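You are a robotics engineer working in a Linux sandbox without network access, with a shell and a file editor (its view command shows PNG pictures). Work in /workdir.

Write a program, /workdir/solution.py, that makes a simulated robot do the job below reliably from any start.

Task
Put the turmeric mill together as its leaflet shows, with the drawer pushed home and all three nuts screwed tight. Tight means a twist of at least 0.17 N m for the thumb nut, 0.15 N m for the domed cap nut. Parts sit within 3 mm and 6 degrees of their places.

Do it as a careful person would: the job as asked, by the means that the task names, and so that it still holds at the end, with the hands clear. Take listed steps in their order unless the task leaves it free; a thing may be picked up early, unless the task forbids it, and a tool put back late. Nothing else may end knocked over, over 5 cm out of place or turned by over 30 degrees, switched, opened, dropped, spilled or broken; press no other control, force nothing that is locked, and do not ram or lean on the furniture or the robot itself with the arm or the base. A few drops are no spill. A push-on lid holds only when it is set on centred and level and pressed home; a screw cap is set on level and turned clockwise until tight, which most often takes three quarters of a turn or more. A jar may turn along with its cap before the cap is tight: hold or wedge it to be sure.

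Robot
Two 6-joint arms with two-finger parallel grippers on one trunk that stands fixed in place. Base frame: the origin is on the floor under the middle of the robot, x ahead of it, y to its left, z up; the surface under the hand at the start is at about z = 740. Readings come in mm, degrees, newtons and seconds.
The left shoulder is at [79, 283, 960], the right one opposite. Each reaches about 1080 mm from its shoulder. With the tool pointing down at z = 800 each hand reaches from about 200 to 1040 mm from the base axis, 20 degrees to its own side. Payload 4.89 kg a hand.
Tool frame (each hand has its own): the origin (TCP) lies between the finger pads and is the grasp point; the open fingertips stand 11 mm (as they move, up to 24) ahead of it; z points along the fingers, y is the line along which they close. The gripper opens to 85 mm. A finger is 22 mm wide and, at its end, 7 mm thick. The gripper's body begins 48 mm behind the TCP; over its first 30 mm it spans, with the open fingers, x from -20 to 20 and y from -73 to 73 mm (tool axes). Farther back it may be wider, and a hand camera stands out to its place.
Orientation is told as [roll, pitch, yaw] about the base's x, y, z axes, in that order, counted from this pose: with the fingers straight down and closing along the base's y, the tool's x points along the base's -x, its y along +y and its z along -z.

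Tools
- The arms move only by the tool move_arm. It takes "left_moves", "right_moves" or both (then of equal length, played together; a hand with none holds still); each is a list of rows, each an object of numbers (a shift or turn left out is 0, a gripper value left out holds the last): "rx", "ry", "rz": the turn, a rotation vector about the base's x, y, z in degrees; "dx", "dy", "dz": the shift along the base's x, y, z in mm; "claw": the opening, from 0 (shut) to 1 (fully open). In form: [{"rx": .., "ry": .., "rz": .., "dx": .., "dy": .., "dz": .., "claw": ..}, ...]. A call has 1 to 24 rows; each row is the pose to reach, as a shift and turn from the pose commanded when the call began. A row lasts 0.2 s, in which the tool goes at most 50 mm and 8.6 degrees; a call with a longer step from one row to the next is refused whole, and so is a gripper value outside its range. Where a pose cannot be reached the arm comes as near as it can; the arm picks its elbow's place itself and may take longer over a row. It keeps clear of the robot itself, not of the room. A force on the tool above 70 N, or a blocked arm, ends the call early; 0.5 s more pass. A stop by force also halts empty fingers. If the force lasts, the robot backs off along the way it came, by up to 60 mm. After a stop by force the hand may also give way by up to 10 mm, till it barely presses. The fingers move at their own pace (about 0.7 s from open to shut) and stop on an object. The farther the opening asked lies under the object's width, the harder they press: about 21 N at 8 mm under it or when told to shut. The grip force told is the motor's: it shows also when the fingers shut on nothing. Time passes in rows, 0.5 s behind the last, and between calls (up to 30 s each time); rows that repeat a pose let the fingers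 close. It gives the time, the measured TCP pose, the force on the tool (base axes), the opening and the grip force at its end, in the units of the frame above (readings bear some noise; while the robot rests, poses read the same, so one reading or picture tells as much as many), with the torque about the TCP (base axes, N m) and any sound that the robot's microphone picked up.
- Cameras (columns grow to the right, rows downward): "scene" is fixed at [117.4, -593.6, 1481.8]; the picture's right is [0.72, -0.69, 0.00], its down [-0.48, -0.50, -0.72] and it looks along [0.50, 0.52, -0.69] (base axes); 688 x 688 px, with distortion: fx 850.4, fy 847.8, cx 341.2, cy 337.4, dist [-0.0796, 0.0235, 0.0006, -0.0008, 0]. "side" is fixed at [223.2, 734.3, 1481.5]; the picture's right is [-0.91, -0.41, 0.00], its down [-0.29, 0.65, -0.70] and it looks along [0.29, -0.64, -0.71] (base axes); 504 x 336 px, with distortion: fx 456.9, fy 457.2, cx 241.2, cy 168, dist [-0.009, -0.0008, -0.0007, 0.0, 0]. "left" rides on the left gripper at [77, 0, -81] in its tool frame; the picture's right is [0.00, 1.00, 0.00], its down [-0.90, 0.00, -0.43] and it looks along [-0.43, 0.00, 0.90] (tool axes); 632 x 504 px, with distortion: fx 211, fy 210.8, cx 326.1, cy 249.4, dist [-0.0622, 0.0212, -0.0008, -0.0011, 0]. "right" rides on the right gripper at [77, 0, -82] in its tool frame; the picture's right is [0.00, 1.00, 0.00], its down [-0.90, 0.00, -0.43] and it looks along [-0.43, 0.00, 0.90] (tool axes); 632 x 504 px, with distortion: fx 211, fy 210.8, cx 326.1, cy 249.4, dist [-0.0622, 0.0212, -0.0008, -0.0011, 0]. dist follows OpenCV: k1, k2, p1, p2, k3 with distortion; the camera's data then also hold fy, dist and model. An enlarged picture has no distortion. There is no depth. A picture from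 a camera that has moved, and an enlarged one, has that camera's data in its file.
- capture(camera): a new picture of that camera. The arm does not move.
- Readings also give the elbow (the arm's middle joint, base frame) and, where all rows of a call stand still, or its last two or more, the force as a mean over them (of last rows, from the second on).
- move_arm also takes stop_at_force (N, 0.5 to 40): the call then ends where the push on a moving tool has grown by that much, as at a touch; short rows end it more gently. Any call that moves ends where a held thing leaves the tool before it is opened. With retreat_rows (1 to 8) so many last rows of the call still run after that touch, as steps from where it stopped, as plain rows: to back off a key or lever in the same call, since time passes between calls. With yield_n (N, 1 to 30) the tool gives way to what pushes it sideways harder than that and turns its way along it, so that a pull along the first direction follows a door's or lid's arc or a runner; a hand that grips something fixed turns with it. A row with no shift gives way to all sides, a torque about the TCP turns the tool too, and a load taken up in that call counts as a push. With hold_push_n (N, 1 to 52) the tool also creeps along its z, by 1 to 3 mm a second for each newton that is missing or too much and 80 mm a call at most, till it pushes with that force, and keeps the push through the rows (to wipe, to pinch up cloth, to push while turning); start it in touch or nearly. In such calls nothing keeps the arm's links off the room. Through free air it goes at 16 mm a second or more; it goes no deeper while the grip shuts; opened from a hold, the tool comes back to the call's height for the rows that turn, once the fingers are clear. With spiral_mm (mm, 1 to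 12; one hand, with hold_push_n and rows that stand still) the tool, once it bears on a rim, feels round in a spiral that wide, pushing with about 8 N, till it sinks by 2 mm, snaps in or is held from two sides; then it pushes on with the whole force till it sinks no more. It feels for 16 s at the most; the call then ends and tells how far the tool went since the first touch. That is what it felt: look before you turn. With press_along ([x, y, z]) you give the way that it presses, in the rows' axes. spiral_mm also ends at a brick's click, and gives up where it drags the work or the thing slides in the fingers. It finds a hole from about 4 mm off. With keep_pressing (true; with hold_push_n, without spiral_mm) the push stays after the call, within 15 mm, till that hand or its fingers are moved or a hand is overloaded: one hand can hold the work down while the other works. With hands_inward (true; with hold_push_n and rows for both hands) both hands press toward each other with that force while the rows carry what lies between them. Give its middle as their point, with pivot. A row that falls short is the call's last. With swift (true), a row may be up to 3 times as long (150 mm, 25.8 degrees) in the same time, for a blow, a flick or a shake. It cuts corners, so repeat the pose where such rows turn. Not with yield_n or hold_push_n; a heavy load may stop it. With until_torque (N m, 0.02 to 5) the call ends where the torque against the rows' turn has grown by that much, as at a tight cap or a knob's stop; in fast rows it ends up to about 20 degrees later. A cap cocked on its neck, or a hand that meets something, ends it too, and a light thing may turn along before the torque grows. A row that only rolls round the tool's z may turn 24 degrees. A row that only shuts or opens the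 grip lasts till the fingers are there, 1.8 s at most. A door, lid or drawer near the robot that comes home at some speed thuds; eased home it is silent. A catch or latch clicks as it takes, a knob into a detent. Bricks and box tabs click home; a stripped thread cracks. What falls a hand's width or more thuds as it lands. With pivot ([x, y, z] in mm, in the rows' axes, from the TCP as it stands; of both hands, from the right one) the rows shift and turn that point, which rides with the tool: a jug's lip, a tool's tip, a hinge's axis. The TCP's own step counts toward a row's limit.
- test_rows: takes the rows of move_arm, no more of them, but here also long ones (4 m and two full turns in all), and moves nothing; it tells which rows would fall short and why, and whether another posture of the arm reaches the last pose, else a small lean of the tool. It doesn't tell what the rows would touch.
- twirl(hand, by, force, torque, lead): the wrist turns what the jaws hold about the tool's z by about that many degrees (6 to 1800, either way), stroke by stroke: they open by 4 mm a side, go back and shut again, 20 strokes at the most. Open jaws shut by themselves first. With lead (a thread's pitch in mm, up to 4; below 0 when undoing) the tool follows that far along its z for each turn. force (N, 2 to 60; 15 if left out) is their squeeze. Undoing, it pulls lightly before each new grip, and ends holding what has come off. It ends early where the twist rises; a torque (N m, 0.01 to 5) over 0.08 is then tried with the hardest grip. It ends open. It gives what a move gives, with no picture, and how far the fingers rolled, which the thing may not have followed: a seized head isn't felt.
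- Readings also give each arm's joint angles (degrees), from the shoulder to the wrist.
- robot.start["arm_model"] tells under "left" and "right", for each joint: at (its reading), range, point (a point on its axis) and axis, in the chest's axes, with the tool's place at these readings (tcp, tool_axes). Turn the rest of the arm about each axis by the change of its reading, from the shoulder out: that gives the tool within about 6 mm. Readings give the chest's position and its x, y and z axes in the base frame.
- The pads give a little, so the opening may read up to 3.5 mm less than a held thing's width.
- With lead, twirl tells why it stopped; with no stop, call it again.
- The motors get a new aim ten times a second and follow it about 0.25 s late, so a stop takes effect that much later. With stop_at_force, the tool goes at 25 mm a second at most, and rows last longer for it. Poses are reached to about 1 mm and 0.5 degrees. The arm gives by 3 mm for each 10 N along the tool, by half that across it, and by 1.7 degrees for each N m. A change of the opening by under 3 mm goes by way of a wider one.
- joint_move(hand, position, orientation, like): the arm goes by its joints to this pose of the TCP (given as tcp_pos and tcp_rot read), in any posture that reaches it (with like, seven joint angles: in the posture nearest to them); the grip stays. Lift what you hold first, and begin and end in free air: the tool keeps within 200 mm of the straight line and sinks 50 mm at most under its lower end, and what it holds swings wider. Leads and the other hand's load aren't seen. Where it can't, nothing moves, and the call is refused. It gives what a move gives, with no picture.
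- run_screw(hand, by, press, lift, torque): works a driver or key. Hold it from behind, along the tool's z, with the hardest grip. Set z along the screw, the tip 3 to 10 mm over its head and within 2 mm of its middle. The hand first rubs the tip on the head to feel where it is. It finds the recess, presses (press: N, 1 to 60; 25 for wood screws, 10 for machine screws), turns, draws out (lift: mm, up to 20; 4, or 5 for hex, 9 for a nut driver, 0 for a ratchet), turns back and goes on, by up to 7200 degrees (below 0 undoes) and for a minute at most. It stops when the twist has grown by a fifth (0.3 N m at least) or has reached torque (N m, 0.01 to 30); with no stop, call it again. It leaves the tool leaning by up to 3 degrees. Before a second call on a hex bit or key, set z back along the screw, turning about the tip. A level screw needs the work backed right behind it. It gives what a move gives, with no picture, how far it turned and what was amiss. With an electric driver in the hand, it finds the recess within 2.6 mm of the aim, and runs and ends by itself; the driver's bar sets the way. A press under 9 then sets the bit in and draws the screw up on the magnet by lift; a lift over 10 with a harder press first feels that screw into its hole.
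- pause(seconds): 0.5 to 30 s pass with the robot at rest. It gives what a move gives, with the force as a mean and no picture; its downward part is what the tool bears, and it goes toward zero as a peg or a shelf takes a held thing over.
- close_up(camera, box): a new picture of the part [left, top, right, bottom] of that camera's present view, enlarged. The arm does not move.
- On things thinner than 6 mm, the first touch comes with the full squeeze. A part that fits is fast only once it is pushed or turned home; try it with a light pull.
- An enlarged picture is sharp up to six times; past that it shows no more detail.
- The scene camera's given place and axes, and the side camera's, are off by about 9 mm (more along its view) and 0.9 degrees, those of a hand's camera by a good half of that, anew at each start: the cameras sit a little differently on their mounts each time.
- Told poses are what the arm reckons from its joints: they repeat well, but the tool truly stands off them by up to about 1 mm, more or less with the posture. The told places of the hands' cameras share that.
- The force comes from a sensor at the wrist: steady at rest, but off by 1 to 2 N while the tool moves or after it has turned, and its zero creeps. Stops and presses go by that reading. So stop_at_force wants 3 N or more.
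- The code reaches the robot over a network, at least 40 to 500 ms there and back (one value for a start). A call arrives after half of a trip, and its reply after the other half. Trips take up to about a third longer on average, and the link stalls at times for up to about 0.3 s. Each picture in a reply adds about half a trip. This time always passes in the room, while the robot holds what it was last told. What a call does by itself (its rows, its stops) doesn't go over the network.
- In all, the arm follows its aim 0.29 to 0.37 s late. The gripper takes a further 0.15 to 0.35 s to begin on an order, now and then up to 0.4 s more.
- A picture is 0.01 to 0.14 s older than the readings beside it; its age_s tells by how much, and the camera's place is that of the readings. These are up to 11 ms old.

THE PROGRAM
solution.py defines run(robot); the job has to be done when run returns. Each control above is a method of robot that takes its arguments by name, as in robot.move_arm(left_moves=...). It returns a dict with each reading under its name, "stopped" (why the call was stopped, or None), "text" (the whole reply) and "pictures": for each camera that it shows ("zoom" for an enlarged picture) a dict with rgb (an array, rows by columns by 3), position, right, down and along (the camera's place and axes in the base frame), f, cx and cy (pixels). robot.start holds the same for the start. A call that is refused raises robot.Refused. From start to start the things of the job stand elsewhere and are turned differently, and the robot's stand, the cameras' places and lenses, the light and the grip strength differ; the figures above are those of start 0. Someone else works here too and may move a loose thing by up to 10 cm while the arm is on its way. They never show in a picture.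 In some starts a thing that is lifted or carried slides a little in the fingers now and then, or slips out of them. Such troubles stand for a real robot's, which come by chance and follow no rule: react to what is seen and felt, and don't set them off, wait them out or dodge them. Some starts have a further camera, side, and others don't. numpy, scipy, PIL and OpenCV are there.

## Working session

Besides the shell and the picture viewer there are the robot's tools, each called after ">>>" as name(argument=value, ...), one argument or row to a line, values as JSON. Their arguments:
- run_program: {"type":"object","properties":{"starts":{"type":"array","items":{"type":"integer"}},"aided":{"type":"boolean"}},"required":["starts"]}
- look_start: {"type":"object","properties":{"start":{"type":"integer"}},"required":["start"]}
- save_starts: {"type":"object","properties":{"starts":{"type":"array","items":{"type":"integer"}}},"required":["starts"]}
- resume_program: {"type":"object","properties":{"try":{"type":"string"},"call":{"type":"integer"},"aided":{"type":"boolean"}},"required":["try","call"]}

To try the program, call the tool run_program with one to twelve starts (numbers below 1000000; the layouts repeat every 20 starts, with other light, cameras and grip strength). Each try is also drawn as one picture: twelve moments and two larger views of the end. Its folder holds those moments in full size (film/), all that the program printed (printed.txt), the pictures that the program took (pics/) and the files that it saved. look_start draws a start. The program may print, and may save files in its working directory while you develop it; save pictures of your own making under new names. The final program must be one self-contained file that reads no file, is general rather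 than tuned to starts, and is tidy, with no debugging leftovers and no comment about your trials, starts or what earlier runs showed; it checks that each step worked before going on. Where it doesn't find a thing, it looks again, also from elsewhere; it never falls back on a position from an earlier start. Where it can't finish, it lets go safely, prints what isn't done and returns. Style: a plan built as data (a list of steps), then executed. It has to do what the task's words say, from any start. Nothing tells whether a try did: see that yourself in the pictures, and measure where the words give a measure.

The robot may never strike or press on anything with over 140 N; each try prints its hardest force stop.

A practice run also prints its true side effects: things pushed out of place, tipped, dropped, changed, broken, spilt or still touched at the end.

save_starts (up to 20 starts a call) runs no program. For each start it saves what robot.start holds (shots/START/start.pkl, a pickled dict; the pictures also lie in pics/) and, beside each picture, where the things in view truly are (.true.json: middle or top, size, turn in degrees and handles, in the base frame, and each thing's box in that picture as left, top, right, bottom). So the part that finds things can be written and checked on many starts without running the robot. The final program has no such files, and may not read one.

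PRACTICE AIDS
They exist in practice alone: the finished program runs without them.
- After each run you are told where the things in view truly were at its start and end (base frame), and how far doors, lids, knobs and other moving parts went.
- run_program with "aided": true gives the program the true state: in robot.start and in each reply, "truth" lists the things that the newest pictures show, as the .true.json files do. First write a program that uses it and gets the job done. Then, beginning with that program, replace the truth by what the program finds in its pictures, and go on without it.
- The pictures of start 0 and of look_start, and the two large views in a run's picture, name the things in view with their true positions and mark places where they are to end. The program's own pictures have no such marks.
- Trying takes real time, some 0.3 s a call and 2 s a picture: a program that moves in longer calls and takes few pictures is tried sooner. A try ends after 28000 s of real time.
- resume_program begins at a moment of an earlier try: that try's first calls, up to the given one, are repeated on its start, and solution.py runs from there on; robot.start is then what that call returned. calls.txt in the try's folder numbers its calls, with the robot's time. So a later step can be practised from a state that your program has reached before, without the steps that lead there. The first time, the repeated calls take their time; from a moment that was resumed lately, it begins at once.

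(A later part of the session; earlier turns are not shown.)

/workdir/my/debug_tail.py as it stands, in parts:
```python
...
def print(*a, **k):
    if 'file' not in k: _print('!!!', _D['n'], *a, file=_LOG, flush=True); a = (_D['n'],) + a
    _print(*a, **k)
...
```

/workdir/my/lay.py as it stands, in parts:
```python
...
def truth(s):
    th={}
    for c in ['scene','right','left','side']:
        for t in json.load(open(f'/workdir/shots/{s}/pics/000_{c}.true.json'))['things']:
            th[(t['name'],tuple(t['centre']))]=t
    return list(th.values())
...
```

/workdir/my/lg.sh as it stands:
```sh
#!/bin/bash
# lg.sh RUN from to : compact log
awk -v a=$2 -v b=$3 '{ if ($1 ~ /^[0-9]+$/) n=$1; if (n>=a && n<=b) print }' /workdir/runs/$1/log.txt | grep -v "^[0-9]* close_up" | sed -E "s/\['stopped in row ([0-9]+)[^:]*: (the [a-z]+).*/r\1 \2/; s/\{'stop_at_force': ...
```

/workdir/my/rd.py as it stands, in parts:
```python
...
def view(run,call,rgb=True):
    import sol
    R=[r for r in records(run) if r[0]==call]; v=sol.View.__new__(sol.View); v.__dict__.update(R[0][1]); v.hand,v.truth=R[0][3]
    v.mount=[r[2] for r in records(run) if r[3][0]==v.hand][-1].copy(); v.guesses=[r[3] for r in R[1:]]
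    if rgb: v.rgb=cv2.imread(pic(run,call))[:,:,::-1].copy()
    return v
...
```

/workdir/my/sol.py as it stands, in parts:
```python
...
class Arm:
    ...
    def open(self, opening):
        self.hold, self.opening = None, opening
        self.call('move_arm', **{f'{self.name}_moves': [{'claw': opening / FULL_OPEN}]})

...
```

```bash
cd /workdir/my; python3 - <<'E'
from rd import *
import json
v=view('016_start2',437,False)
for k,ts in v.truth.items():
    for t in ts: print(json.dumps(t)[:420])
E
```

```text
{"name": "mill box", "centre": [649.0, -73.0, 787.0], "size": [150.0, 150.0, 94.0], "yaw": -92.0, "tilt": 0, "foot_top_z": [740.0, 834.0]}
{"name": "mill drawer", "centre": [617.0, -72.0, 773.0], "size": [72.0, 112.0, 43.0], "yaw": -92.0, "tilt": 0, "foot_top_z": [752.0, 795.0]}
{"name": "ring burr", "centre": [650.0, -73.0, 815.0], "size": [48.0, 48.0, 30.0], "yaw": 118.0, "tilt": 0, "foot_top_z": [800.0, 830.0]}
{"name": "burr shaft", "centre": [648.0, -74.0, 863.0], "size": [30.0, 28.0, 126.0], "yaw": -168.0, "tilt": 0, "foot_top_z": [800.0, 926.0]}
{"name": "mill hopper", "centre": [649.0, -73.0, 844.0], "size": [135.0, 135.0, 52.0], "yaw": -93.0, "tilt": 0, "foot_top_z": [818.0, 870.0]}
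{"name": "hopper lid", "centre": [649.0, -73.0, 876.0], "size": [82.0, 82.0, 26.0], "yaw": -171.0, "tilt": 0, "foot_top_z": [863.0, 889.0]}
{"name": "grind collar", "centre": [649.0, -74.0, 896.0], "size": [40.0, 38.0, 13.0], "yaw": -27.0, "tilt": 0, "foot_top_z": [889.0, 902.0]}
{"name": "mill crank", "centre": [648.0, -35.0, 922.0], "size": [101.0, 24.0, 37.0], "yaw": 90.0, "tilt": 0, "foot_top_z": [903.0, 941.0]}
{"name": "thumb nut", "centre": [595.0, -15.0, 830.0], "size": [24.0, 23.0, 16.0], "yaw": -4.0, "tilt": 0, "foot_top_z": [822.0, 838.0]}
{"name": "thumb nut", "centre": [703.0, -131.0, 830.0], "size": [24.0, 23.0, 16.0], "yaw": 103.0, "tilt": 0, "foot_top_z": [822.0, 838.0]}
{"name": "domed cap nut", "centre": [648.0, -74.0, 924.0], "size": [24.0, 23.0, 21.0], "yaw": 91.0, "tilt": 0, "foot_top_z": [913.0, 934.0]}
{"name": "mill leaflet", "centre": [979.0, -81.0, 873.0], "size": [420.0, 193.0, 265.0], "yaw": -89.0, "tilt": 0, "foot_top_z": [740.0, 1005.0]}
```

```bash
cd /workdir/my; for r in 016_start3 016_start10 016_start13 015_start10; do echo == $r; grep -E "held|!!!|###|shut" ../runs/$r/log.txt | sed -E 's/^([0-9]+) ([0-9.]+) . shut.* w ([0-9.]+) ([0-9.]+).*/\1 \2 SHUT \3 \4/' | cut -c1-110 | awk '!/### (find|cal)/' | head -60; done
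```

```text
== 016_start3
### slide the drawer in @call 24 clock 39.5 cpu 18
29 65.0 SHUT 23.2 32.8
      held ERR [1.4, -1.0, -0.2] yaw 0.0 tilt 0
      held ERR [1.1, -0.7, 0.2] yaw 0.0 tilt 0
39 91.2 SHUT 72.0 32.6
      held ERR [-1.1, -0.5, 0.7] yaw 1.5 tilt 0
      held ERR [0.1, 1.3, 0.9] yaw 1.9 tilt 0
!!! 42 Could not slide the drawer in: the drawer has slid in the fingers.
      held ERR [-0.9, -0.5, 0.4] yaw 1.5 tilt 0
      held ERR [-0.4, -0.5, 5.0] yaw 1.4 tilt 3
      held ERR [-0.5, -0.1, -0.0] yaw 0.9 tilt 0
52 125.5 SHUT 72.0 32.9
      held ERR [0.7, 0.7, 0.6] yaw 0.4 tilt 0
      held ERR [0.3, -0.1, 0.2] yaw -0.1 tilt 0
!!! 55 Could not slide the drawer in: the drawer has slid in the fingers.
      held ERR [-0.9, 0.3, -0.3] yaw -0.1 tilt 0
      held ERR [-1.1, 0.2, -0.1] yaw -0.2 tilt 0
      held ERR [-0.6, 0.2, -0.0] yaw -0.2 tilt 0
65 157.7 SHUT 72.0 33.0
      held ERR [1.0, 0.5, 0.5] yaw -0.3 tilt 0
      held ERR [0.8, 0.4, 0.3] yaw -0.2 tilt 0
!!! 68 Could not slide the drawer in: the drawer has slid in the fingers.
      held ERR [-1.3, 0.3, 0.3] yaw -0.3 tilt 0
      held ERR [-1.3, 0.3, 0.4] yaw -0.3 tilt 0
      held ERR [-0.9, 0.2, 0.1] yaw -0.3 tilt 0
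78 189.7 SHUT 72.0 31.7
      held ERR [1.0, 1.2, -0.0] yaw -0.2 tilt 0
      held ERR [1.6, -0.0, 0.7] yaw -0.2 tilt 0
!!! 81 Could not slide the drawer in: the drawer has slid in the fingers.
      held ERR [-1.0, 0.3, 0.8] yaw 0.5 tilt 0
      held ERR [-1.2, 0.3, -0.1] yaw -0.1 tilt 0
      held ERR [-1.1, 0.3, 0.1] yaw -0.1 tilt 0
### take the hands clear @call 86 clock 212.2 cpu 20
!!! 87 Not done: slide the drawer in; push the drawer home; set the ring burr in; stand the burr shaft in it; 
== 016_start10
### slide the drawer in @call 27 clock 43.1 cpu 20
32 70.2 SHUT 38.0 41.8
      held ERR [0.2, -0.3, -0.0] yaw 0.0 tilt 0
      held ERR [-0.6, -0.4, 0.3] yaw 0.0 tilt 0
42 94.8 SHUT 72.0 41.7
      held ERR [-1.0, 1.1, 5.1] yaw 0.3 tilt 3
!!! 44 Could not slide the drawer in: the drawer has slid in the fingers.
      held ERR [-0.5, 1.9, 5.8] yaw 0.2 tilt 3
      held ERR [-0.2, 1.4, 1.8] yaw 0.3 tilt 1
53 116.2 SHUT 72.0 41.7
      held ERR [-1.0, 0.6, -0.0] yaw 0.3 tilt 0
!!! 55 Could not slide the drawer in: the drawer has slid in the fingers.
      held ERR [-0.8, 1.1, 0.7] yaw 0.3 tilt 0
      held ERR [-1.0, 1.7, 0.3] yaw 0.3 tilt 0
64 137.4 SHUT 72.0 41.1
      held ERR [-0.5, 1.6, 0.4] yaw -0.1 tilt 0
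!!! 66 Could not slide the drawer in: the drawer has slid in the fingers.
      held ERR [-1.2, 1.4, -0.3] yaw -0.1 tilt 0
      held ERR [-0.9, 1.8, 0.1] yaw -0.6 tilt 0
75 159.3 SHUT 72.0 41.8
      held ERR [-0.7, 1.2, -0.4] yaw 0.3 tilt 0
!!! 77 Could not slide the drawer in: the drawer has slid in the fingers.
      held ERR [-1.0, 2.0, 0.2] yaw 0.2 tilt 0
      held ERR [-1.5, 1.5, -0.0] yaw 0.2 tilt 0
### take the hands clear @call 81 clock 172.1 cpu 22
!!! 82 Not done: slide the drawer in; push the drawer home; set the ring burr in; stand the burr shaft in it; 
== 016_start13
### slide the drawer in @call 27 clock 41.2 cpu 19
33 73.4 SHUT 72.0 32.4
      held ERR [0.1, 0.2, 1.4] yaw -0.3 tilt 0
      held ERR [0.3, -0.1, 1.3] yaw -0.3 tilt 0
43 98.2 SHUT 72.0 32.7
      held ERR [-0.1, -0.3, 0.8] yaw -0.3 tilt 0
!!! 45 Could not slide the drawer in: the drawer has slid in the fingers.
      held ERR [0.3, 0.6, 5.1] yaw -0.3 tilt 3
      held ERR [-0.1, -0.2, 0.1] yaw -0.3 tilt 0
54 120.5 SHUT 72.0 32.6
      held ERR [-0.2, -0.1, 0.9] yaw 0.2 tilt 0
!!! 56 Could not slide the drawer in: the drawer has slid in the fingers.
      held ERR [-0.4, 0.1, 0.2] yaw -0.4 tilt 0
      held ERR [0.4, 0.3, 0.1] yaw -0.4 tilt 0
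65 143.2 SHUT 72.0 32.8
      held ERR [-0.6, -0.0, 0.6] yaw 0.2 tilt 0
!!! 67 Could not slide the drawer in: the drawer has slid in the fingers.
      held ERR [0.3, -0.0, 0.3] yaw -0.3 tilt 0
      held ERR [-0.4, 0.1, 0.2] yaw -0.3 tilt 0
76 165.8 SHUT 72.0 32.7
      held ERR [0.1, -0.3, 0.5] yaw 0.4 tilt 0
!!! 78 Could not slide the drawer in: the drawer has slid in the fingers.
      held ERR [-0.2, 0.8, -0.2] yaw -0.3 tilt 0
      held ERR [0.2, 0.6, 0.2] yaw 0.2 tilt 0
### take the hands clear @call 82 clock 180.2 cpu 22
!!! 83 Not done: slide the drawer in; push the drawer home; set the ring burr in; stand the burr shaft in it; 
== 015_start10
!!! 31 Could not find the front of the box: no face of the box shows a label.
!!! 43 Could not find the front of the box: no face of the box shows a label.
!!! 55 Could not find the front of the box: no face of the box shows a label.
!!! 67 Could not find the front of the box: no face of the box shows a label.
### take the hands clear @call 69 clock 116.2 cpu 2
!!! 70 Not done: find the front of the box; find the parts; slide the drawer in; push the drawer home; set the
```

```bash
cd /workdir/my; python3 - <<'E'
import glob,re,collections,numpy as np
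D=collections.defaultdict(list)
for f in sorted(glob.glob('/workdir/runs/01[56]*/log.txt')):
    where=''
    for l in open(f):
        m=re.match(r'\d+ close_up .*\} (\S+)',l)
        if m: where=m.group(1).split('<')[2]
        m=re.match(r'\s+measure (.*?) \[.*score (\S+) (?:ERR (\[.*?\]) yaw (\S+) tilt (\S+))? moved (\[.*?\]) (\S+)',l)
        if m and m.group(3):
            D[where,m.group(1)].append((float(m.group(2)),np.hypot(*eval(m.group(3))[:2]),np.hypot(*eval(m.group(6))[:2]),float(m.group(5))))
for k,v in sorted(D.items()):
    v=np.array(v); print(k,len(v),'score',np.sort(v[:,0])[[0,len(v)//2]],'err',np.sort(v[:,1])[[len(v)//2,-1]].round(1),'moved',np.sort(v[:,2])[-6:].round(1),'tilt',v[:,3].max())
E
```

```text
('look_at', 'box') 70 score [0.   0.44] err [0.5 4.7] moved [3.3 3.4 3.5 5.  5.  5.2] tilt 0.0
('look_at', 'burr shaft') 28 score [0.41 0.63] err [0.5 4.5] moved [4.2 4.2 4.4 4.4 4.5 5.5] tilt 1.0
('look_at', 'cap nut') 19 score [0.68 0.89] err [1.5 3.4] moved [1.9 2.  2.1 2.5 2.7 3.1] tilt 1.0
('look_at', 'collar') 12 score [0.86 0.94] err [0.5 1.1] moved [0.5 0.5 0.8 1.4 1.5 1.6] tilt 0.0
('look_at', 'crank') 21 score [0.47 0.65] err [3.7 6.1] moved [1.5 1.8 1.8 2.7 4.2 4.6] tilt 0.0
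('look_at', 'drawer') 47 score [0.01 0.75] err [ 0.9 81. ] moved [3.9 4.6 6.4 6.7 7.7 8.9] tilt 3.0
('look_at', 'hopper') 17 score [0.57 0.95] err [0.4 0.9] moved [0.6 0.6 0.7 0.9 1.  1.2] tilt 0.0
('look_at', 'lid') 9 score [0.76 0.94] err [0.7 1.1] moved [0.6 0.7 0.7 1.1 1.1 1.2] tilt 1.0
('look_at', 'ring burr') 21 score [0.76 0.86] err [0.5 1.4] moved [ 0.5  0.5  0.6  0.9  1.2 10.1] tilt 0.0
('look_at', 'thumb nut') 19 score [0.82 0.96] err [0.6 0.8] moved [0.8 0.8 0.9 1.  1.  2.3] tilt 1.0
```

```bash
cd /workdir/my; ./lg.sh 016_start2 99 116 200; ./lg.sh 016_start6 98 116 200 | grep -E "measure|find_box|###"; ./lg.sh 016_start16 98 116 200 | grep -E "measure|find_box|###";  grep -h "close_up.*sight" ../runs/016_start2/log.txt | cut -c1-120
```

```text
 measure burr shaft [650.0,-73.3,800.0] yaw -2.1 score 0.73 ERR [0.0,-0.3,0.0] yaw 0.0 tilt 0 moved [0.1,0.0,0.0] 0.0
### set the hopper on its studs @call 99 clock 206.6 cpu 22
100 211.8 l move<travel<park 20 [449.4,469.9,1040.2] [0.0,-0.2,0.1] F [-0.2,-0.5,0.7] T [0.06,-0.03,-0.02] w 40.0 0.1 
101 215.2 r move<travel<pick 13 [708.9,-274.3,863.8] [0.3,30.1,-17.8] F [-1.9,0.6,1.0] T [-0.11,-0.29,-0.01] w 85.1 0.0 
 measure hopper [708.5,-274.6,739.8] yaw 131.7 score 0.96 ERR [0.5,0.4,-0.2] yaw -0.3 tilt 0 moved [-0.6,-0.3,0.0] -0.1
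103 216.8 r move<pick<fetch 2 [708.9,-274.3,863.8] [0.3,30.1,-17.8] F [-1.7,0.5,1.2] T [-0.1,-0.28,-0.01] w 85.1 0.1 
104 221.1 r move<pick<fetch 16 sf5 [708.6,-274.4,788.2] [0.3,30.1,-18.3] F [0.3,-0.4,0.1] T [0.05,0.02,0.01] w 85.1 0.1 
105 223.4 r shut<pick<fetch 1 [708.7,-274.5,788.2] [0.3,30.0,-18.3] F [0.4,-1.0,-0.4] T [0.04,0.03,-0.02] w 79.4 25.2 
106 227.1 r move<travel<insert 14 [649.0,-73.2,983.7] [0.2,29.9,-17.4] F [0.1,-0.3,-2.9] T [0.04,0.04,-0.03] w 79.4 24.8 
 held ERR [-0.1,-0.2,0.3] yaw -0.4 tilt 0
 measure hopper [649.0,-73.5,935.3] yaw 132.5 score 0.78 ERR [0.0,-0.5,0.3] yaw -0.5 tilt 0 moved [0.1,-0.3,0.0] -0.4
 measure box [649.6,-72.3,739.8] yaw -92.1 score 0.00 ERR [0.6,0.7,-0.2] yaw -0.1 tilt 0 moved [0.2,1.0,0.0] 0.0
 find_box None
108 230.2 r move<travel<look_at_box 9 [649.2,-73.1,954.6] [-0.1,0.3,-16.9] F [0.7,-0.2,-2.9] T [0.05,0.15,0.02] w 79.4 24.7 
 held ERR [-9.8,2.6,30.2] yaw 0.7 tilt 25
 measure box [649.4,-73.0,739.8] yaw -92.0 score 0.60 ERR [0.4,0.0,-0.2] yaw -0.0 tilt 0 moved [0.1,0.3,0.0] 0.1
110 233.2 r move<travel<insert 9 [649.1,-72.4,983.8] [-0.1,29.7,-16.7] F [-0.2,-0.2,-2.9] T [0.05,0.0,-0.02] w 79.4 24.8 
 held ERR [1.1,-0.7,6.4] yaw -0.1 tilt 5
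111 236.0 r move<insert<fit 10 sf5.0 [649.3,-72.2,964.7] [-0.1,30.2,-16.6] F [0.2,-0.2,-2.6] T [0.03,0.05,-0.01] w 79.4 24.5 
 held ERR [1.3,-0.5,7.3] yaw 0.0 tilt 5
112 240.1 r move<insert<fit 16 sf5.0 [650.0,-72.7,885.8] [-0.1,30.1,-16.6] F [0.6,-1.2,-2.3] T [0.12,0.0,-0.07] w 79.4 24.3 
 held ERR [1.0,-1.0,4.4] yaw 0.0 tilt 3
113 243.4 r move<insert<fit 12 sf5.0 [649.5,-72.3,866.6] [-0.1,30.2,-16.7] F [-0.4,0.1,-2.0] T [-0.03,-0.07,0.0] w 79.4 24.6 STOP r12 the force
 held ERR [0.5,0.4,0.2] yaw -0.1 tilt 0
114 244.8 r open<let_go<fit 1 [649.5,-72.3,866.8] [-0.1,30.2,-16.6] F [-0.9,-0.2,0.2] T [-0.01,-0.12,-0.05] w 85.1 0.0 
115 246.3 r move<check<fit 3 [649.7,-72.5,921.3] [0.1,29.9,-16.6] F [-0.4,0.4,0.0] T [-0.07,-0.09,-0.01] w 85.1 0.1 
 measure hopper [649.5,-72.2,817.8] yaw 132.6 score 0.95 ERR [0.5,-0.2,-0.2] yaw -0.4 tilt 0 moved [-0.0,0.3,0.0] -0.4
### screw the first thumb nut tight @call 116 clock 246.3 cpu 23
 measure burr shaft [630.9,-24.9,799.8] yaw 6.5 score 0.72 ERR [-0.1,0.1,-0.2] yaw 0.0 tilt 0 moved [-0.6,0.2,0.0] -0.0
### set the hopper on its studs @call 98 clock 226.8 cpu 26
 measure hopper [591.9,-216.5,740.5] yaw 149.2 score 0.96 ERR [-0.1,0.5,0.5] yaw 0.2 tilt 0 moved [-0.1,0.3,0.0] -0.0
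 measure hopper [631.6,-25.0,935.9] yaw 141.5 score 0.78 ERR [-0.4,-0.0,0.9] yaw 0.5 tilt 0 moved [0.4,-0.4,0.0] 0.1
 measure box [631.2,-24.2,740.5] yaw -83.0 score 0.00 ERR [0.2,0.8,0.5] yaw -0.0 tilt 0 moved [0.0,0.9,0.0] 0.5
 find_box None
 measure box [630.9,-24.4,740.5] yaw -83.0 score 0.67 ERR [-0.1,0.6,0.5] yaw 0.0 tilt 0 moved [-0.2,0.7,0.0] 0.5
 measure hopper [630.8,-23.9,818.5] yaw 142.3 score 0.95 ERR [-0.2,0.1,0.5] yaw 0.3 tilt 0 moved [-0.1,-0.1,0.0] 0.3
### screw the first thumb nut tight @call 115 clock 269.1 cpu 26
 measure burr shaft [619.8,118.8,800.2] yaw 3.7 score 0.74 ERR [-0.2,-0.2,0.2] yaw 0.0 tilt 0 moved [0.2,0.2,0.0] 0.0
### set the hopper on its studs @call 98 clock 190.8 cpu 23
 measure hopper [606.1,-97.1,740.3] yaw 109.8 score 0.98 ERR [0.1,-0.1,0.3] yaw -0.2 tilt 0 moved [-0.5,0.9,0.0] -0.2
 measure hopper [618.8,118.8,936.1] yaw -56.5 score 0.82 ERR [-0.2,-0.2,1.1] yaw -0.5 tilt 0 moved [0.3,-0.5,0.0] -0.2
 measure box [618.3,118.9,740.3] yaw -101.5 score 0.00 ERR [-0.7,-0.1,0.3] yaw -0.5 tilt 0 moved [-0.7,-0.1,0.0] -0.2
 find_box None
 measure box [618.5,118.7,740.3] yaw -101.5 score 0.54 ERR [-0.5,-0.3,0.3] yaw -0.5 tilt 0 moved [-0.4,-0.2,0.0] -0.2
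 measure hopper [618.5,119.3,818.3] yaw -55.7 score 0.94 ERR [-0.5,0.3,0.3] yaw 0.3 tilt 0 moved [-0.5,0.8,0.0] 0.8
### screw the first thumb nut tight @call 116 clock 230.7 cpu 24
60 close_up {'camera': 'left', 'box': [178, 194, 480, 435]} view<_v<look_at<sight
80 close_up {'camera': 'right', 'box': [190, 131, 462, 348]} view<_v<look_at<sight
94 close_up {'camera': 'left', 'box': [157, 138, 500, 411]} view<_v<look_at<sight
107 close_up {'camera': 'right', 'box': [162, 171, 491, 433]} view<_v<look_at<sight
124 close_up {'camera': 'right', 'box': [133, 214, 357, 393]} view<_v<look_at<sight
200 close_up {'camera': 'right', 'box': [134, 215, 357, 393]} view<_v<look_at<sight
269 close_up {'camera': 'left', 'box': [198, 139, 460, 348]} view<_v<look_at<sight
284 close_up {'camera': 'left', 'box': [202, 140, 456, 342]} view<_v<look_at<sight
299 close_up {'camera': 'right', 'box': [132, 106, 526, 420]} view<_v<look_at<sight
316 close_up {'camera': 'right', 'box': [187, 105, 465, 327]} view<_v<look_at<sight
```

```bash
cd /workdir/my; python3 rd.py a.jpg 4 016_start2:60,80,94,107,124,269,284,299,316,115 016_start3:42 016_start10:44 2>&1 | tail -1; grep -n "close_up" ../runs/016_start2/log.txt | awk '{print $1}' | cut -d: -f2 | tr '\n' ' '
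```

```text
KeyError: 115
2 3 5 6 8 9 12 14 16 18 20 22 24 26 36 43 45 47 49 51 53 55 60 72 75 80 85 89 94 99 102 107 109 116 119 124 191 194 200 259 264 269 276 279 284 290 293 299 309 311 316 347 381 413 432 437 441 445 449 
```

```bash
cd /workdir/my; grep  "close_up.*sight" ../runs/016_start3/log.txt ../runs/016_start10/log.txt | cut -c1-50;  python3 rd.py a.jpg 4 016_start2:60,80,94,107,124,269,284,299,316,116 016_start3:42 016_start10:44 2>&1 | tail -1
```

```text
../runs/016_start3/log.txt:42 close_up {'camera': 
../runs/016_start3/log.txt:55 close_up {'camera': 
../runs/016_start3/log.txt:68 close_up {'camera': 
../runs/016_start3/log.txt:81 close_up {'camera': 
../runs/016_start10/log.txt:44 close_up {'camera':
../runs/016_start10/log.txt:55 close_up {'camera':
../runs/016_start10/log.txt:66 close_up {'camera':
../runs/016_start10/log.txt:77 close_up {'camera':
```

View /workdir/my/a.jpg

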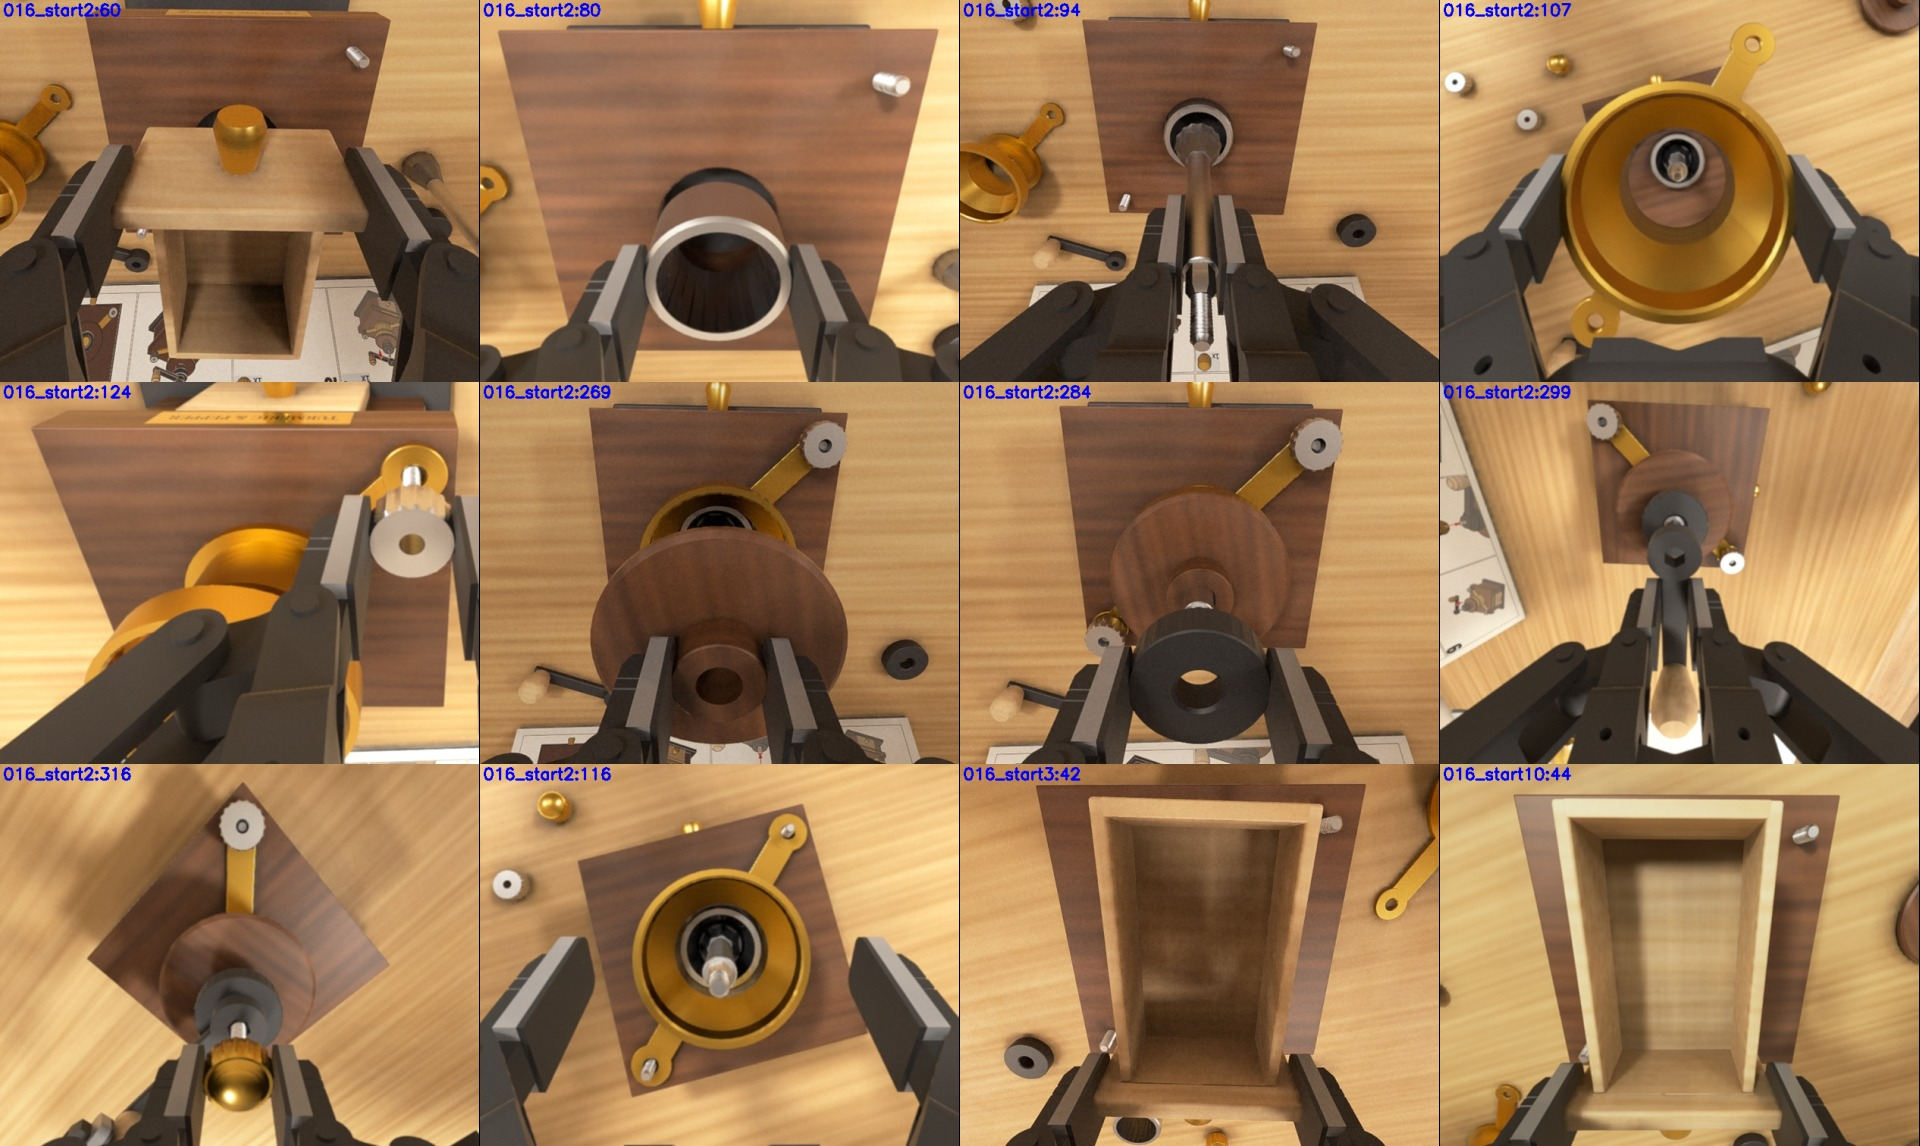

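```bash
cd /workdir; grep -rhi "mean" runs/*/printed.txt runs/*/log.txt | cut -c1-260 | sort | uniq -c | sort -rn | head; grep -h -i "pause" runs/01[0-3]*/calls.txt | head -5; grep -hi "pause" runs/01[0-3]*/printed.txt | head -20 | cut -c1-200; head -c 600 runs/016_start2/calls.txt
```

```text
      1 right_mean force: [2.19, 0.71, -2.1]
      1 left_mean force: [-0.06, 0.47, -0.09]
67 109.8 s pause
90 144.6 s pause
67 109.8 s pause
90 144.6 s pause
67 109.8 s pause
1 2.2 s move_arm
2 2.4 s close_up
3 2.6 s close_up
4 4.6 s move_arm
5 4.7 s close_up
6 5.0 s close_up
7 6.9 s move_arm
8 7.1 s close_up
9 7.3 s close_up
10 10.5 s move_arm
11 15.0 s move_arm
12 15.1 s close_up
13 18.9 s move_arm
14 19.1 s close_up
15 23.1 s move_arm
16 23.3 s close_up
17 26.8 s move_arm
18 27.0 s close_up
19 30.8 s move_arm
20 31.0 s close_up
21 34.5 s move_arm
22 34.7 s close_up
23 38.0 s move_arm
24 38.1 s close_up
25 55.7 s move_arm
26 55.8 s close_up
27 57.2 s move_arm
28 61.3 s move_arm
29 62.9 s move_arm
30 64.9 s move_arm
31 68.7 s move_arm
32 70.4 s move_arm
33 71.8 s 
```

```bash
cd /workdir; cat runs/010_start0/printed.txt | cut -c1-190 | head -70; echo; cat runs/013_start0/printed.txt | cut -c1-190 | head -80
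```

```text
[(830.0, 50.0)]
2 claw r 491.9 [519.4, 44.0, 852.1] [0.1, -0.2, -11.9] F [0.8, 0.0, 0.2] T [0.0, 0.1, -0.02] w 23.7 20.6  
5 0.03 23.7 
10 0.02 23.7 
15 0.02 23.7 
20 0.01 23.1 [(830.0, 38.0)]
25 0.05 22.9 
30 0.08 22.9 
35 0.09 22.9 
40 0.15 22.9 [(830.0, 21.0)]
45 0.19 22.9 
50 0.23 23.1 
55 0.2 23.7 
60 0.12 23.9 [(830.0, 13.0)]
65 0.11 23.9 
70 0.07 23.9 
75 0.01 23.7 
80 -0.06 23.1 [(830.0, 12.0)]
open -0.04
25 twirl{'by': 30, 'lead': 1.0, 'torque': 0.18} r 524.2 [519.5, 44.0, 851.9] [0.0, -0.2, -62.0] F [1.6, 1.6, -1.5] T [-0.25, 0.14, -0.02] w 36.4 0.0  ['fingers rolled: 30.0', 'strokes: 1']
[(830.0, 12.0)]
28 twirl{'by': 30, 'lead': 1.0, 'torque': 0.22, 'force': 40} r 533.2 [519.4, 44.1, 852.3] [-0.1, 0.3, -62.1] F [1.0, 0.2, -1.7] T [-0.05, 0.04, -0.02] w 36.4 0.1  ['fingers rolled: 30.0', 's
[(830.0, 12.0)]
31 twirl{'by': 30, 'lead': 1.0, 'torque': 0.25, 'force': 60} r 542.0 [519.5, 43.9, 852.4] [-0.1, -0.2, -61.6] F [1.0, 0.8, -1.5] T [-0.11, 0.06, -0.03] w 36.4 0.0  ['fingers rolled: 30.0', '
[(830.0, 12.0)]
34 twirl{'by': 30, 'lead': 1.0, 'torque': 0.3, 'force': 60} r 550.7 [519.4, 43.9, 852.5] [0.0, 0.3, -61.9] F [1.6, 0.6, -1.6] T [-0.09, 0.15, -0.01] w 36.4 0.1  ['fingers rolled: 30.0', 'str
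[(830.0, 11.0)]
37 twirl{'by': 30, 'lead': 1.0, 'force': 60} r 559.2 [519.4, 43.9, 852.5] [0.0, -0.1, -61.8] F [1.4, 1.0, -1.8] T [-0.15, 0.13, -0.05] w 36.4 0.1  ['fingers rolled: 30.0', 'strokes: 1']
[(830.0, 11.0)]
40 twirl{'by': 30, 'torque': 0.35, 'force': 60} r 567.4 [519.3, 43.8, 852.5] [0.0, -0.2, -61.7] F [1.4, 0.2, -1.5] T [-0.04, 0.12, -0.01] w 36.4 0.0  ['fingers rolled: 30.0', 'strokes: 1']
[(830.0, 11.0)]

1 lift l 353.5 [567.4, 71.7, 942.4] [0.1, -60.1, -90.0] F [-0.3, 0.1, -1.2] T [-0.01, -0.02, 0.02] w 23.7 20.5  
     TRUTH domed cap nut [568.0, -17.0, 927.0] 103.0 0 [917.0, 938.0] {}
     TRUTH mill crank [568.0, 22.0, 924.0] 90.0 2 [903.0, 944.0] {}
     TRUTH burr shaft [568.0, -17.0, 863.0] 75.0 0 [800.0, 926.0] {}
3 strokes r 360.4 [569.2, -17.9, 944.9] [0.2, -0.2, -169.6] F [-0.7, 0.2, -0.3] T [-0.01, -0.1, 0.01] w 33.3 0.0  
4 rel r 361.6 [569.3, -17.9, 945.1] [-0.1, 0.3, -169.8] F [-0.9, 0.0, -0.5] T [0.01, -0.13, 0.02] w 33.3 0.0  
5 strokes r 367.6 [569.7, -18.1, 944.5] [-0.3, 0.0, -169.9] F [-0.3, 0.4, -0.5] T [-0.04, -0.04, 0.01] w 33.3 0.1  
6 rel r 369.0 [569.5, -18.2, 943.9] [-0.3, 0.0, -169.8] F [-0.8, -0.1, -0.6] T [0.04, -0.11, 0.0] w 33.3 0.0  
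7 strokes r 375.0 [569.4, -17.2, 944.0] [-0.2, -0.2, -169.9] F [-0.2, 0.2, 0.0] T [-0.01, -0.04, 0.02] w 33.3 0.0  
8 rel r 376.1 [569.3, -17.2, 942.9] [-0.2, -0.1, -170.1] F [-1.2, 0.2, 0.2] T [0.01, -0.19, 0.01] w 33.3 0.0  
9 strokes r 381.9 [569.6, -17.3, 943.1] [-0.1, -0.1, -169.9] F [0.2, 0.5, -0.4] T [-0.06, 0.03, 0.0] w 32.8 0.1  
10 rel r 383.2 [569.6, -17.3, 943.2] [-0.1, -0.1, -170.1] F [0.2, 0.3, -0.3] T [-0.02, 0.04, -0.01] w 32.8 0.2  
11 strokes r 389.1 [569.4, -17.6, 942.4] [-0.3, -0.1, -169.8] F [-0.4, -0.1, -0.5] T [0.04, -0.06, 0.02] w 32.8 0.0  
12 rel r 390.3 [569.4, -17.6, 942.4] [-0.3, -0.1, -170.0] F [-0.8, -0.2, -0.7] T [0.06, -0.11, 0.01] w 32.8 0.1  
     TRUTH domed cap nut [569.0, -17.0, 926.0] 109.0 0 [915.0, 936.0] {}
     TRUTH mill crank [568.0, 22.0, 923.0] 91.0 1 [903.0, 942.0] {}
     TRUTH burr shaft [569.0, -17.0, 863.0] -165.0 0 [800.0, 926.0] {}
14 claw r 392.4 [569.3, -17.5, 942.5] [-0.4, -0.1, -170.0] F [-0.8, 0.8, -0.9] T [0.04, -0.09, 0.02] w 23.7 20.6  
15 fwd r 395.3 [569.1, -17.2, 942.4] [-0.2, -0.2, -26.0] F [2.8, 3.2, -4.1] T [-0.41, 0.21, -0.06] w 22.9 20.5  
16 back r 398.7 [568.9, -18.2, 942.2] [0.0, 0.0, -169.6] F [-0.1, -0.2, 0.5] T [0.03, 0.0, 0.02] w 33.3 0.1  
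17 rel r 399.9 [569.2, -18.0, 941.2] [0.0, -0.1, -169.8] F [-0.7, -0.3, 1.1] T [0.04, -0.1, 0.0] w 33.3 0.0  
18 claw r 401.8 [569.1, -17.5, 941.3] [-0.1, -0.1, -169.8] F [-0.5, 0.7, 1.0] T [0.12, -0.03, 0.0] w 22.9 20.5  
19 fwd r 404.9 [569.2, -17.5, 941.2] [-0.1, 0.0, -25.9] F [4.1, 3.3, -5.0] T [-0.49, 0.33, -0.05] w 22.9 20.3  
20 back r 408.3 [569.3, -17.6, 941.6] [-0.3, -0.1, -169.9] F [-0.2, 0.5, 0.2] T [-0.09, -0.02, 0.0] w 33.3 0.1  
21 rel r 409.5 [569.4, -17.6, 940.8] [-0.3, -0.1, -169.9] F [-0.2, 0.6, 0.4] T [-0.09, 0.0, 0.0] w 33.3 0.1  
22 claw r 411.1 [569.4, -17.5, 940.8] [-0.3, -0.1, -169.9] F [-0.1, 0.9, 0.4] T [-0.09, -0.01, 0.01] w 22.9 20.8  
23 fwd r 414.2 [569.2, -17.3, 940.4] [-0.1, 0.0, -25.9] F [3.8, 2.7, -5.3] T [-0.33, 0.27, -0.04] w 22.9 20.5  
24 back r 417.6 [569.5, -17.4, 940.7] [-0.2, -0.2, -169.7] F [0.5, 0.0, 0.0] T [-0.05, 0.03, -0.01] w 33.3 0.2  
25 rel r 418.9 [569.5, -17.3, 940.7] [-0.2, -0.2, -169.9] F [0.6, 0.3, 0.4] T [-0.08, 0.04, -0.01] w 33.3 0.1  
26 claw r 420.5 [569.5, -17.3, 940.7] [-0.3, -0.2, -169.9] F [0.2, 0.2, 0.1] T [-0.03, -0.01, 0.0] w 22.9 20.6  
27 fwd r 423.9 [569.2, -17.3, 940.5] [-0.3, -0.1, -26.1] F [3.2, 2.6, -4.8] T [-0.38, 0.26, -0.05] w 22.9 20.6  
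28 back r 427.6 [569.4, -17.3, 940.4] [-0.1, -0.1, -169.5] F [0.4, -0.2, -0.8] T [0.03, 0.1, -0.01] w 33.3 0.0  
29 rel r 428.9 [569.5, -17.5, 939.4] [-0.1, -0.1, -169.8] F [0.3, 0.1, -0.8] T [-0.03, 0.07, -0.01] w 33.3 0.1  
30 claw r 430.7 [569.4, -17.3, 939.4] [-0.1, -0.1, -169.8] F [0.0, 0.6, -0.6] T [0.03, 0.05, -0.02] w 22.9 21.3  
31 fwd r 433.9 [569.7, -17.6, 939.3] [-0.1, -0.1, -25.7] F [3.0, 3.3, -4.9] T [-0.26, 0.34, -0.04] w 22.9 21.1  
32 back r 437.3 [569.5, -18.3, 940.1] [-0.4, 0.1, -169.9] F [0.5, 0.6, -0.6] T [-0.06, 0.08, 0.01] w 33.3 0.2  
33 rel r 438.4 [569.3, -18.3, 939.0] [-0.4, 0.1, -170.0] F [0.0, 0.4, -0.2] T [-0.05, 0.0, 0.03] w 33.3 0.1  
34 claw r 440.3 [569.3, -17.8, 939.1] [-0.4, 0.1, -170.1] F [0.1, 1.0, 0.4] T [-0.02, 0.02, 0.0] w 22.9 20.3  
35 fwd r 444.1 [569.0, -17.4, 938.8] [-0.4, 0.0, -26.0] F [2.8, 2.2, -5.7] T [-0.28, 0.21, -0.04] w 22.9 21.2  
36 back r 447.6 [569.0, -17.6, 938.9] [-0.1, 0.0, -170.0] F [-0.4, 0.0, -0.7] T [0.0, -0.05, 0.0] w 33.3 0.1  
37 rel r 448.8 [569.0, -17.6, 938.9] [-0.1, 0.0, -170.2] F [-0.2, -0.1, -0.7] T [0.01, -0.03, 0.0] w 33.3 0.1  
38 claw r 450.7 [569.0, -17.5, 938.9] [-0.1, 0.1, -170.2] F [0.0, 0.2, -0.8] T [0.05, -0.01, 0.0] w 22.9 20.7  
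39 fwd r 453.9 [569.6, -17.5, 939.0] [-0.1, 0.1, -26.1] F [2.7, 4.0, -4.4] T [-0.26, 0.33, -0.06] w 22.9 20.8  
40 back r 457.3 [569.2, -18.2, 938.8] [-0.1, 0.1, -169.9] F [-0.7, -0.1, 0.9] T [0.01, -0.09, -0.01] w 33.3 0.1  
41 rel r 458.5 [569.4, -18.2, 937.8] [-0.1, 0.1, -170.1] F [0.2, 0.4, 0.7] T [-0.04, 0.05, 0.02] w 33.3 0.1  
42 claw r 460.1 [569.3, -17.8, 938.0] [-0.2, 0.2, -170.1] F [0.2, 2.0, 1.5] T [0.09, 0.09, 0.0] w 22.9 20.8  
43 fwd r 463.1 [569.2, -17.7, 937.6] [-0.1, 0.0, -26.1] F [2.5, 1.6, -5.1] T [-0.29, 0.17, 0.0] w 22.9 20.8  
44 back r 466.9 [569.4, -17.9, 937.5] [-0.2, -0.1, -169.7] F [-0.5, 0.6, -0.4] T [-0.07, -0.11, 0.0] w 32.8 0.0  
45 rel r 468.1 [569.4, -17.9, 937.7] [-0.2, -0.1, -169.9] F [-0.5, 0.4, -0.5] T [-0.05, -0.1, 0.0] w 32.8 0.2  
     TRUTH domed cap nut [569.0, -17.0, 924.0] -170.0 0 [913.0, 935.0] {}
     TRUTH mill crank [568.0, 22.0, 922.0] 91.0 0 [903.0, 941.0] {}
     TRUTH burr shaft [569.0, -17.0, 863.0] -150.0 0 [800.0, 926.0] {}
[-0.2, 0.0, -0.8]
47 claw r 470.6 [569.4, -17.9, 937.7] [-0.2, -0.1, -169.9] F [-0.5, 0.5, -0.1] T [0.01, -0.07, -0.01] w 22.9 21.1  
48 go r 475.6 [569.2, -18.1, 937.7] [-0.4, 0.0, 166.3] F [0.2, -0.2, 0.5] T [0.02, 0.05, 0.06] w 22.9 21.1  
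49 go r 480.4 [569.1, -18.2, 937.6] [-0.3, -0.2, 142.3] F [-0.4, -0.4, 0.4] T [0.01, 0.03, 0.13] w 22.9 21.1  
None [0.7, 0.0, -1.1]
     TRUTH domed cap nut [568.0, -17.0, 924.0] 143.0 0 [913.0, 934.0] {}
     TRUTH mill crank [568.0, 22.0, 922.0] 91.0 0 [903.0, 940.0] {}
     TRUTH burr shaft [569.0, -17.0, 863.0] -150.0 0 [800.0, 926.0] {}
51 claw r 482.7 [569.2, -18.1, 937.6] [-0.3, -0.2, 142.2] F [0.2, -0.3, 0.4] T [0.02, 0.04, 0.0] w 32.8 0.0  
52 go r 484.1 [569.3, -18.1, 937.5] [-0.2, -0.2, -170.0] F [-0.3, 0.4, 0.2] T [-0.07, -0.04, 0.01] w 32.8 0.0  
53 claw r 485.7 [569.3, -18.0, 937.6] [-0.3, -0.2, -169.7] F [-0.1, 0.3, 0.3] T [0.07, 0.02, 0.0] w 23.7 20.6  
54 go r 490.6 [569.2, -18.1, 937.5] [-0.2, -0.1, 166.4] F [0.0, 0.6, -0.4] T [-0.08, -0.01, 0.11] w 22.9 20.8  
55 go r 496.2 [569.0, -18.5, 937.5] [-0.4, -0.2, 142.4] F [-0.1, -0.3, 0.1] T [0.01, 0.04, 0.19] w 22.9 21.0  
None [0.9, 0.1, -1.0]
     TRUTH domed cap nut [568.0, -17.0, 924.0] 108.0 0 [913.0, 934.0] {}
     TRUTH mill crank [568.0, 22.0, 922.0] 90.0 0 [903.0, 941.0] {}
     TRUTH burr shaft [568.0, -17.0, 863.0] -151.0 0 [800.0, 926.0] {}
57 claw r 498.4 [569.4, -18.0, 937.5] [-0.3, 0.3, 142.2] F [0.3, -0.4, -0.2] T [0.05, 0.03, 0.0] w 32.8 0.0  
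58 go r 499.8 [569.5, -18.0, 937.5] [-0.2, 0.2, -170.0] F [-0.7, -0.2, 0.5] T [0.01, -0.1, 0.02] w 33.3 0.1  
59 claw r 501.4 [569.5, -17.9, 937.6] [-0.3, 0.2, -170.0] F [-0.3, 0.2, 0.5] T [0.07, -0.02, 0.02] w 23.7 20.7  
60 go r 502.5 [569.6, -17.8, 937.6] [-0.2, 0.2, -167.1] F [-0.1, 0.1, 0.4] T [0.06, -0.05, -0.11] w 23.7 21.3  
     TRUTH domed cap nut [568.0, -17.0, 924.0] 111.0 0 [913.0, 934.0] {}
     TRUTH mill crank [568.0, 22.0, 922.0] 91.0 0 [903.0, 941.0] {}
     TRUTH burr shaft [569.0, -17.0, 863.0] -151.0 0 [800.0, 926.0] {}
62 go r 504.4 [569.6, -17.7, 937.6] [-0.2, 0.2, -164.2] F [0.0, -0.2, 0.2] T [0.14, -0.02, -0.15] w 23.7 20.7  
     TRUTH domed cap nut [568.0, -17.0, 924.0] 114.0 0 [913.0, 934.0] {}
     TRUTH mill crank [568.0, 22.0, 922.0] 91.0 0 [903.0, 941.0] {}
     TRUTH burr shaft [569.0, -17.0, 863.0] -151.0 0 [800.0, 926.0] {}
```

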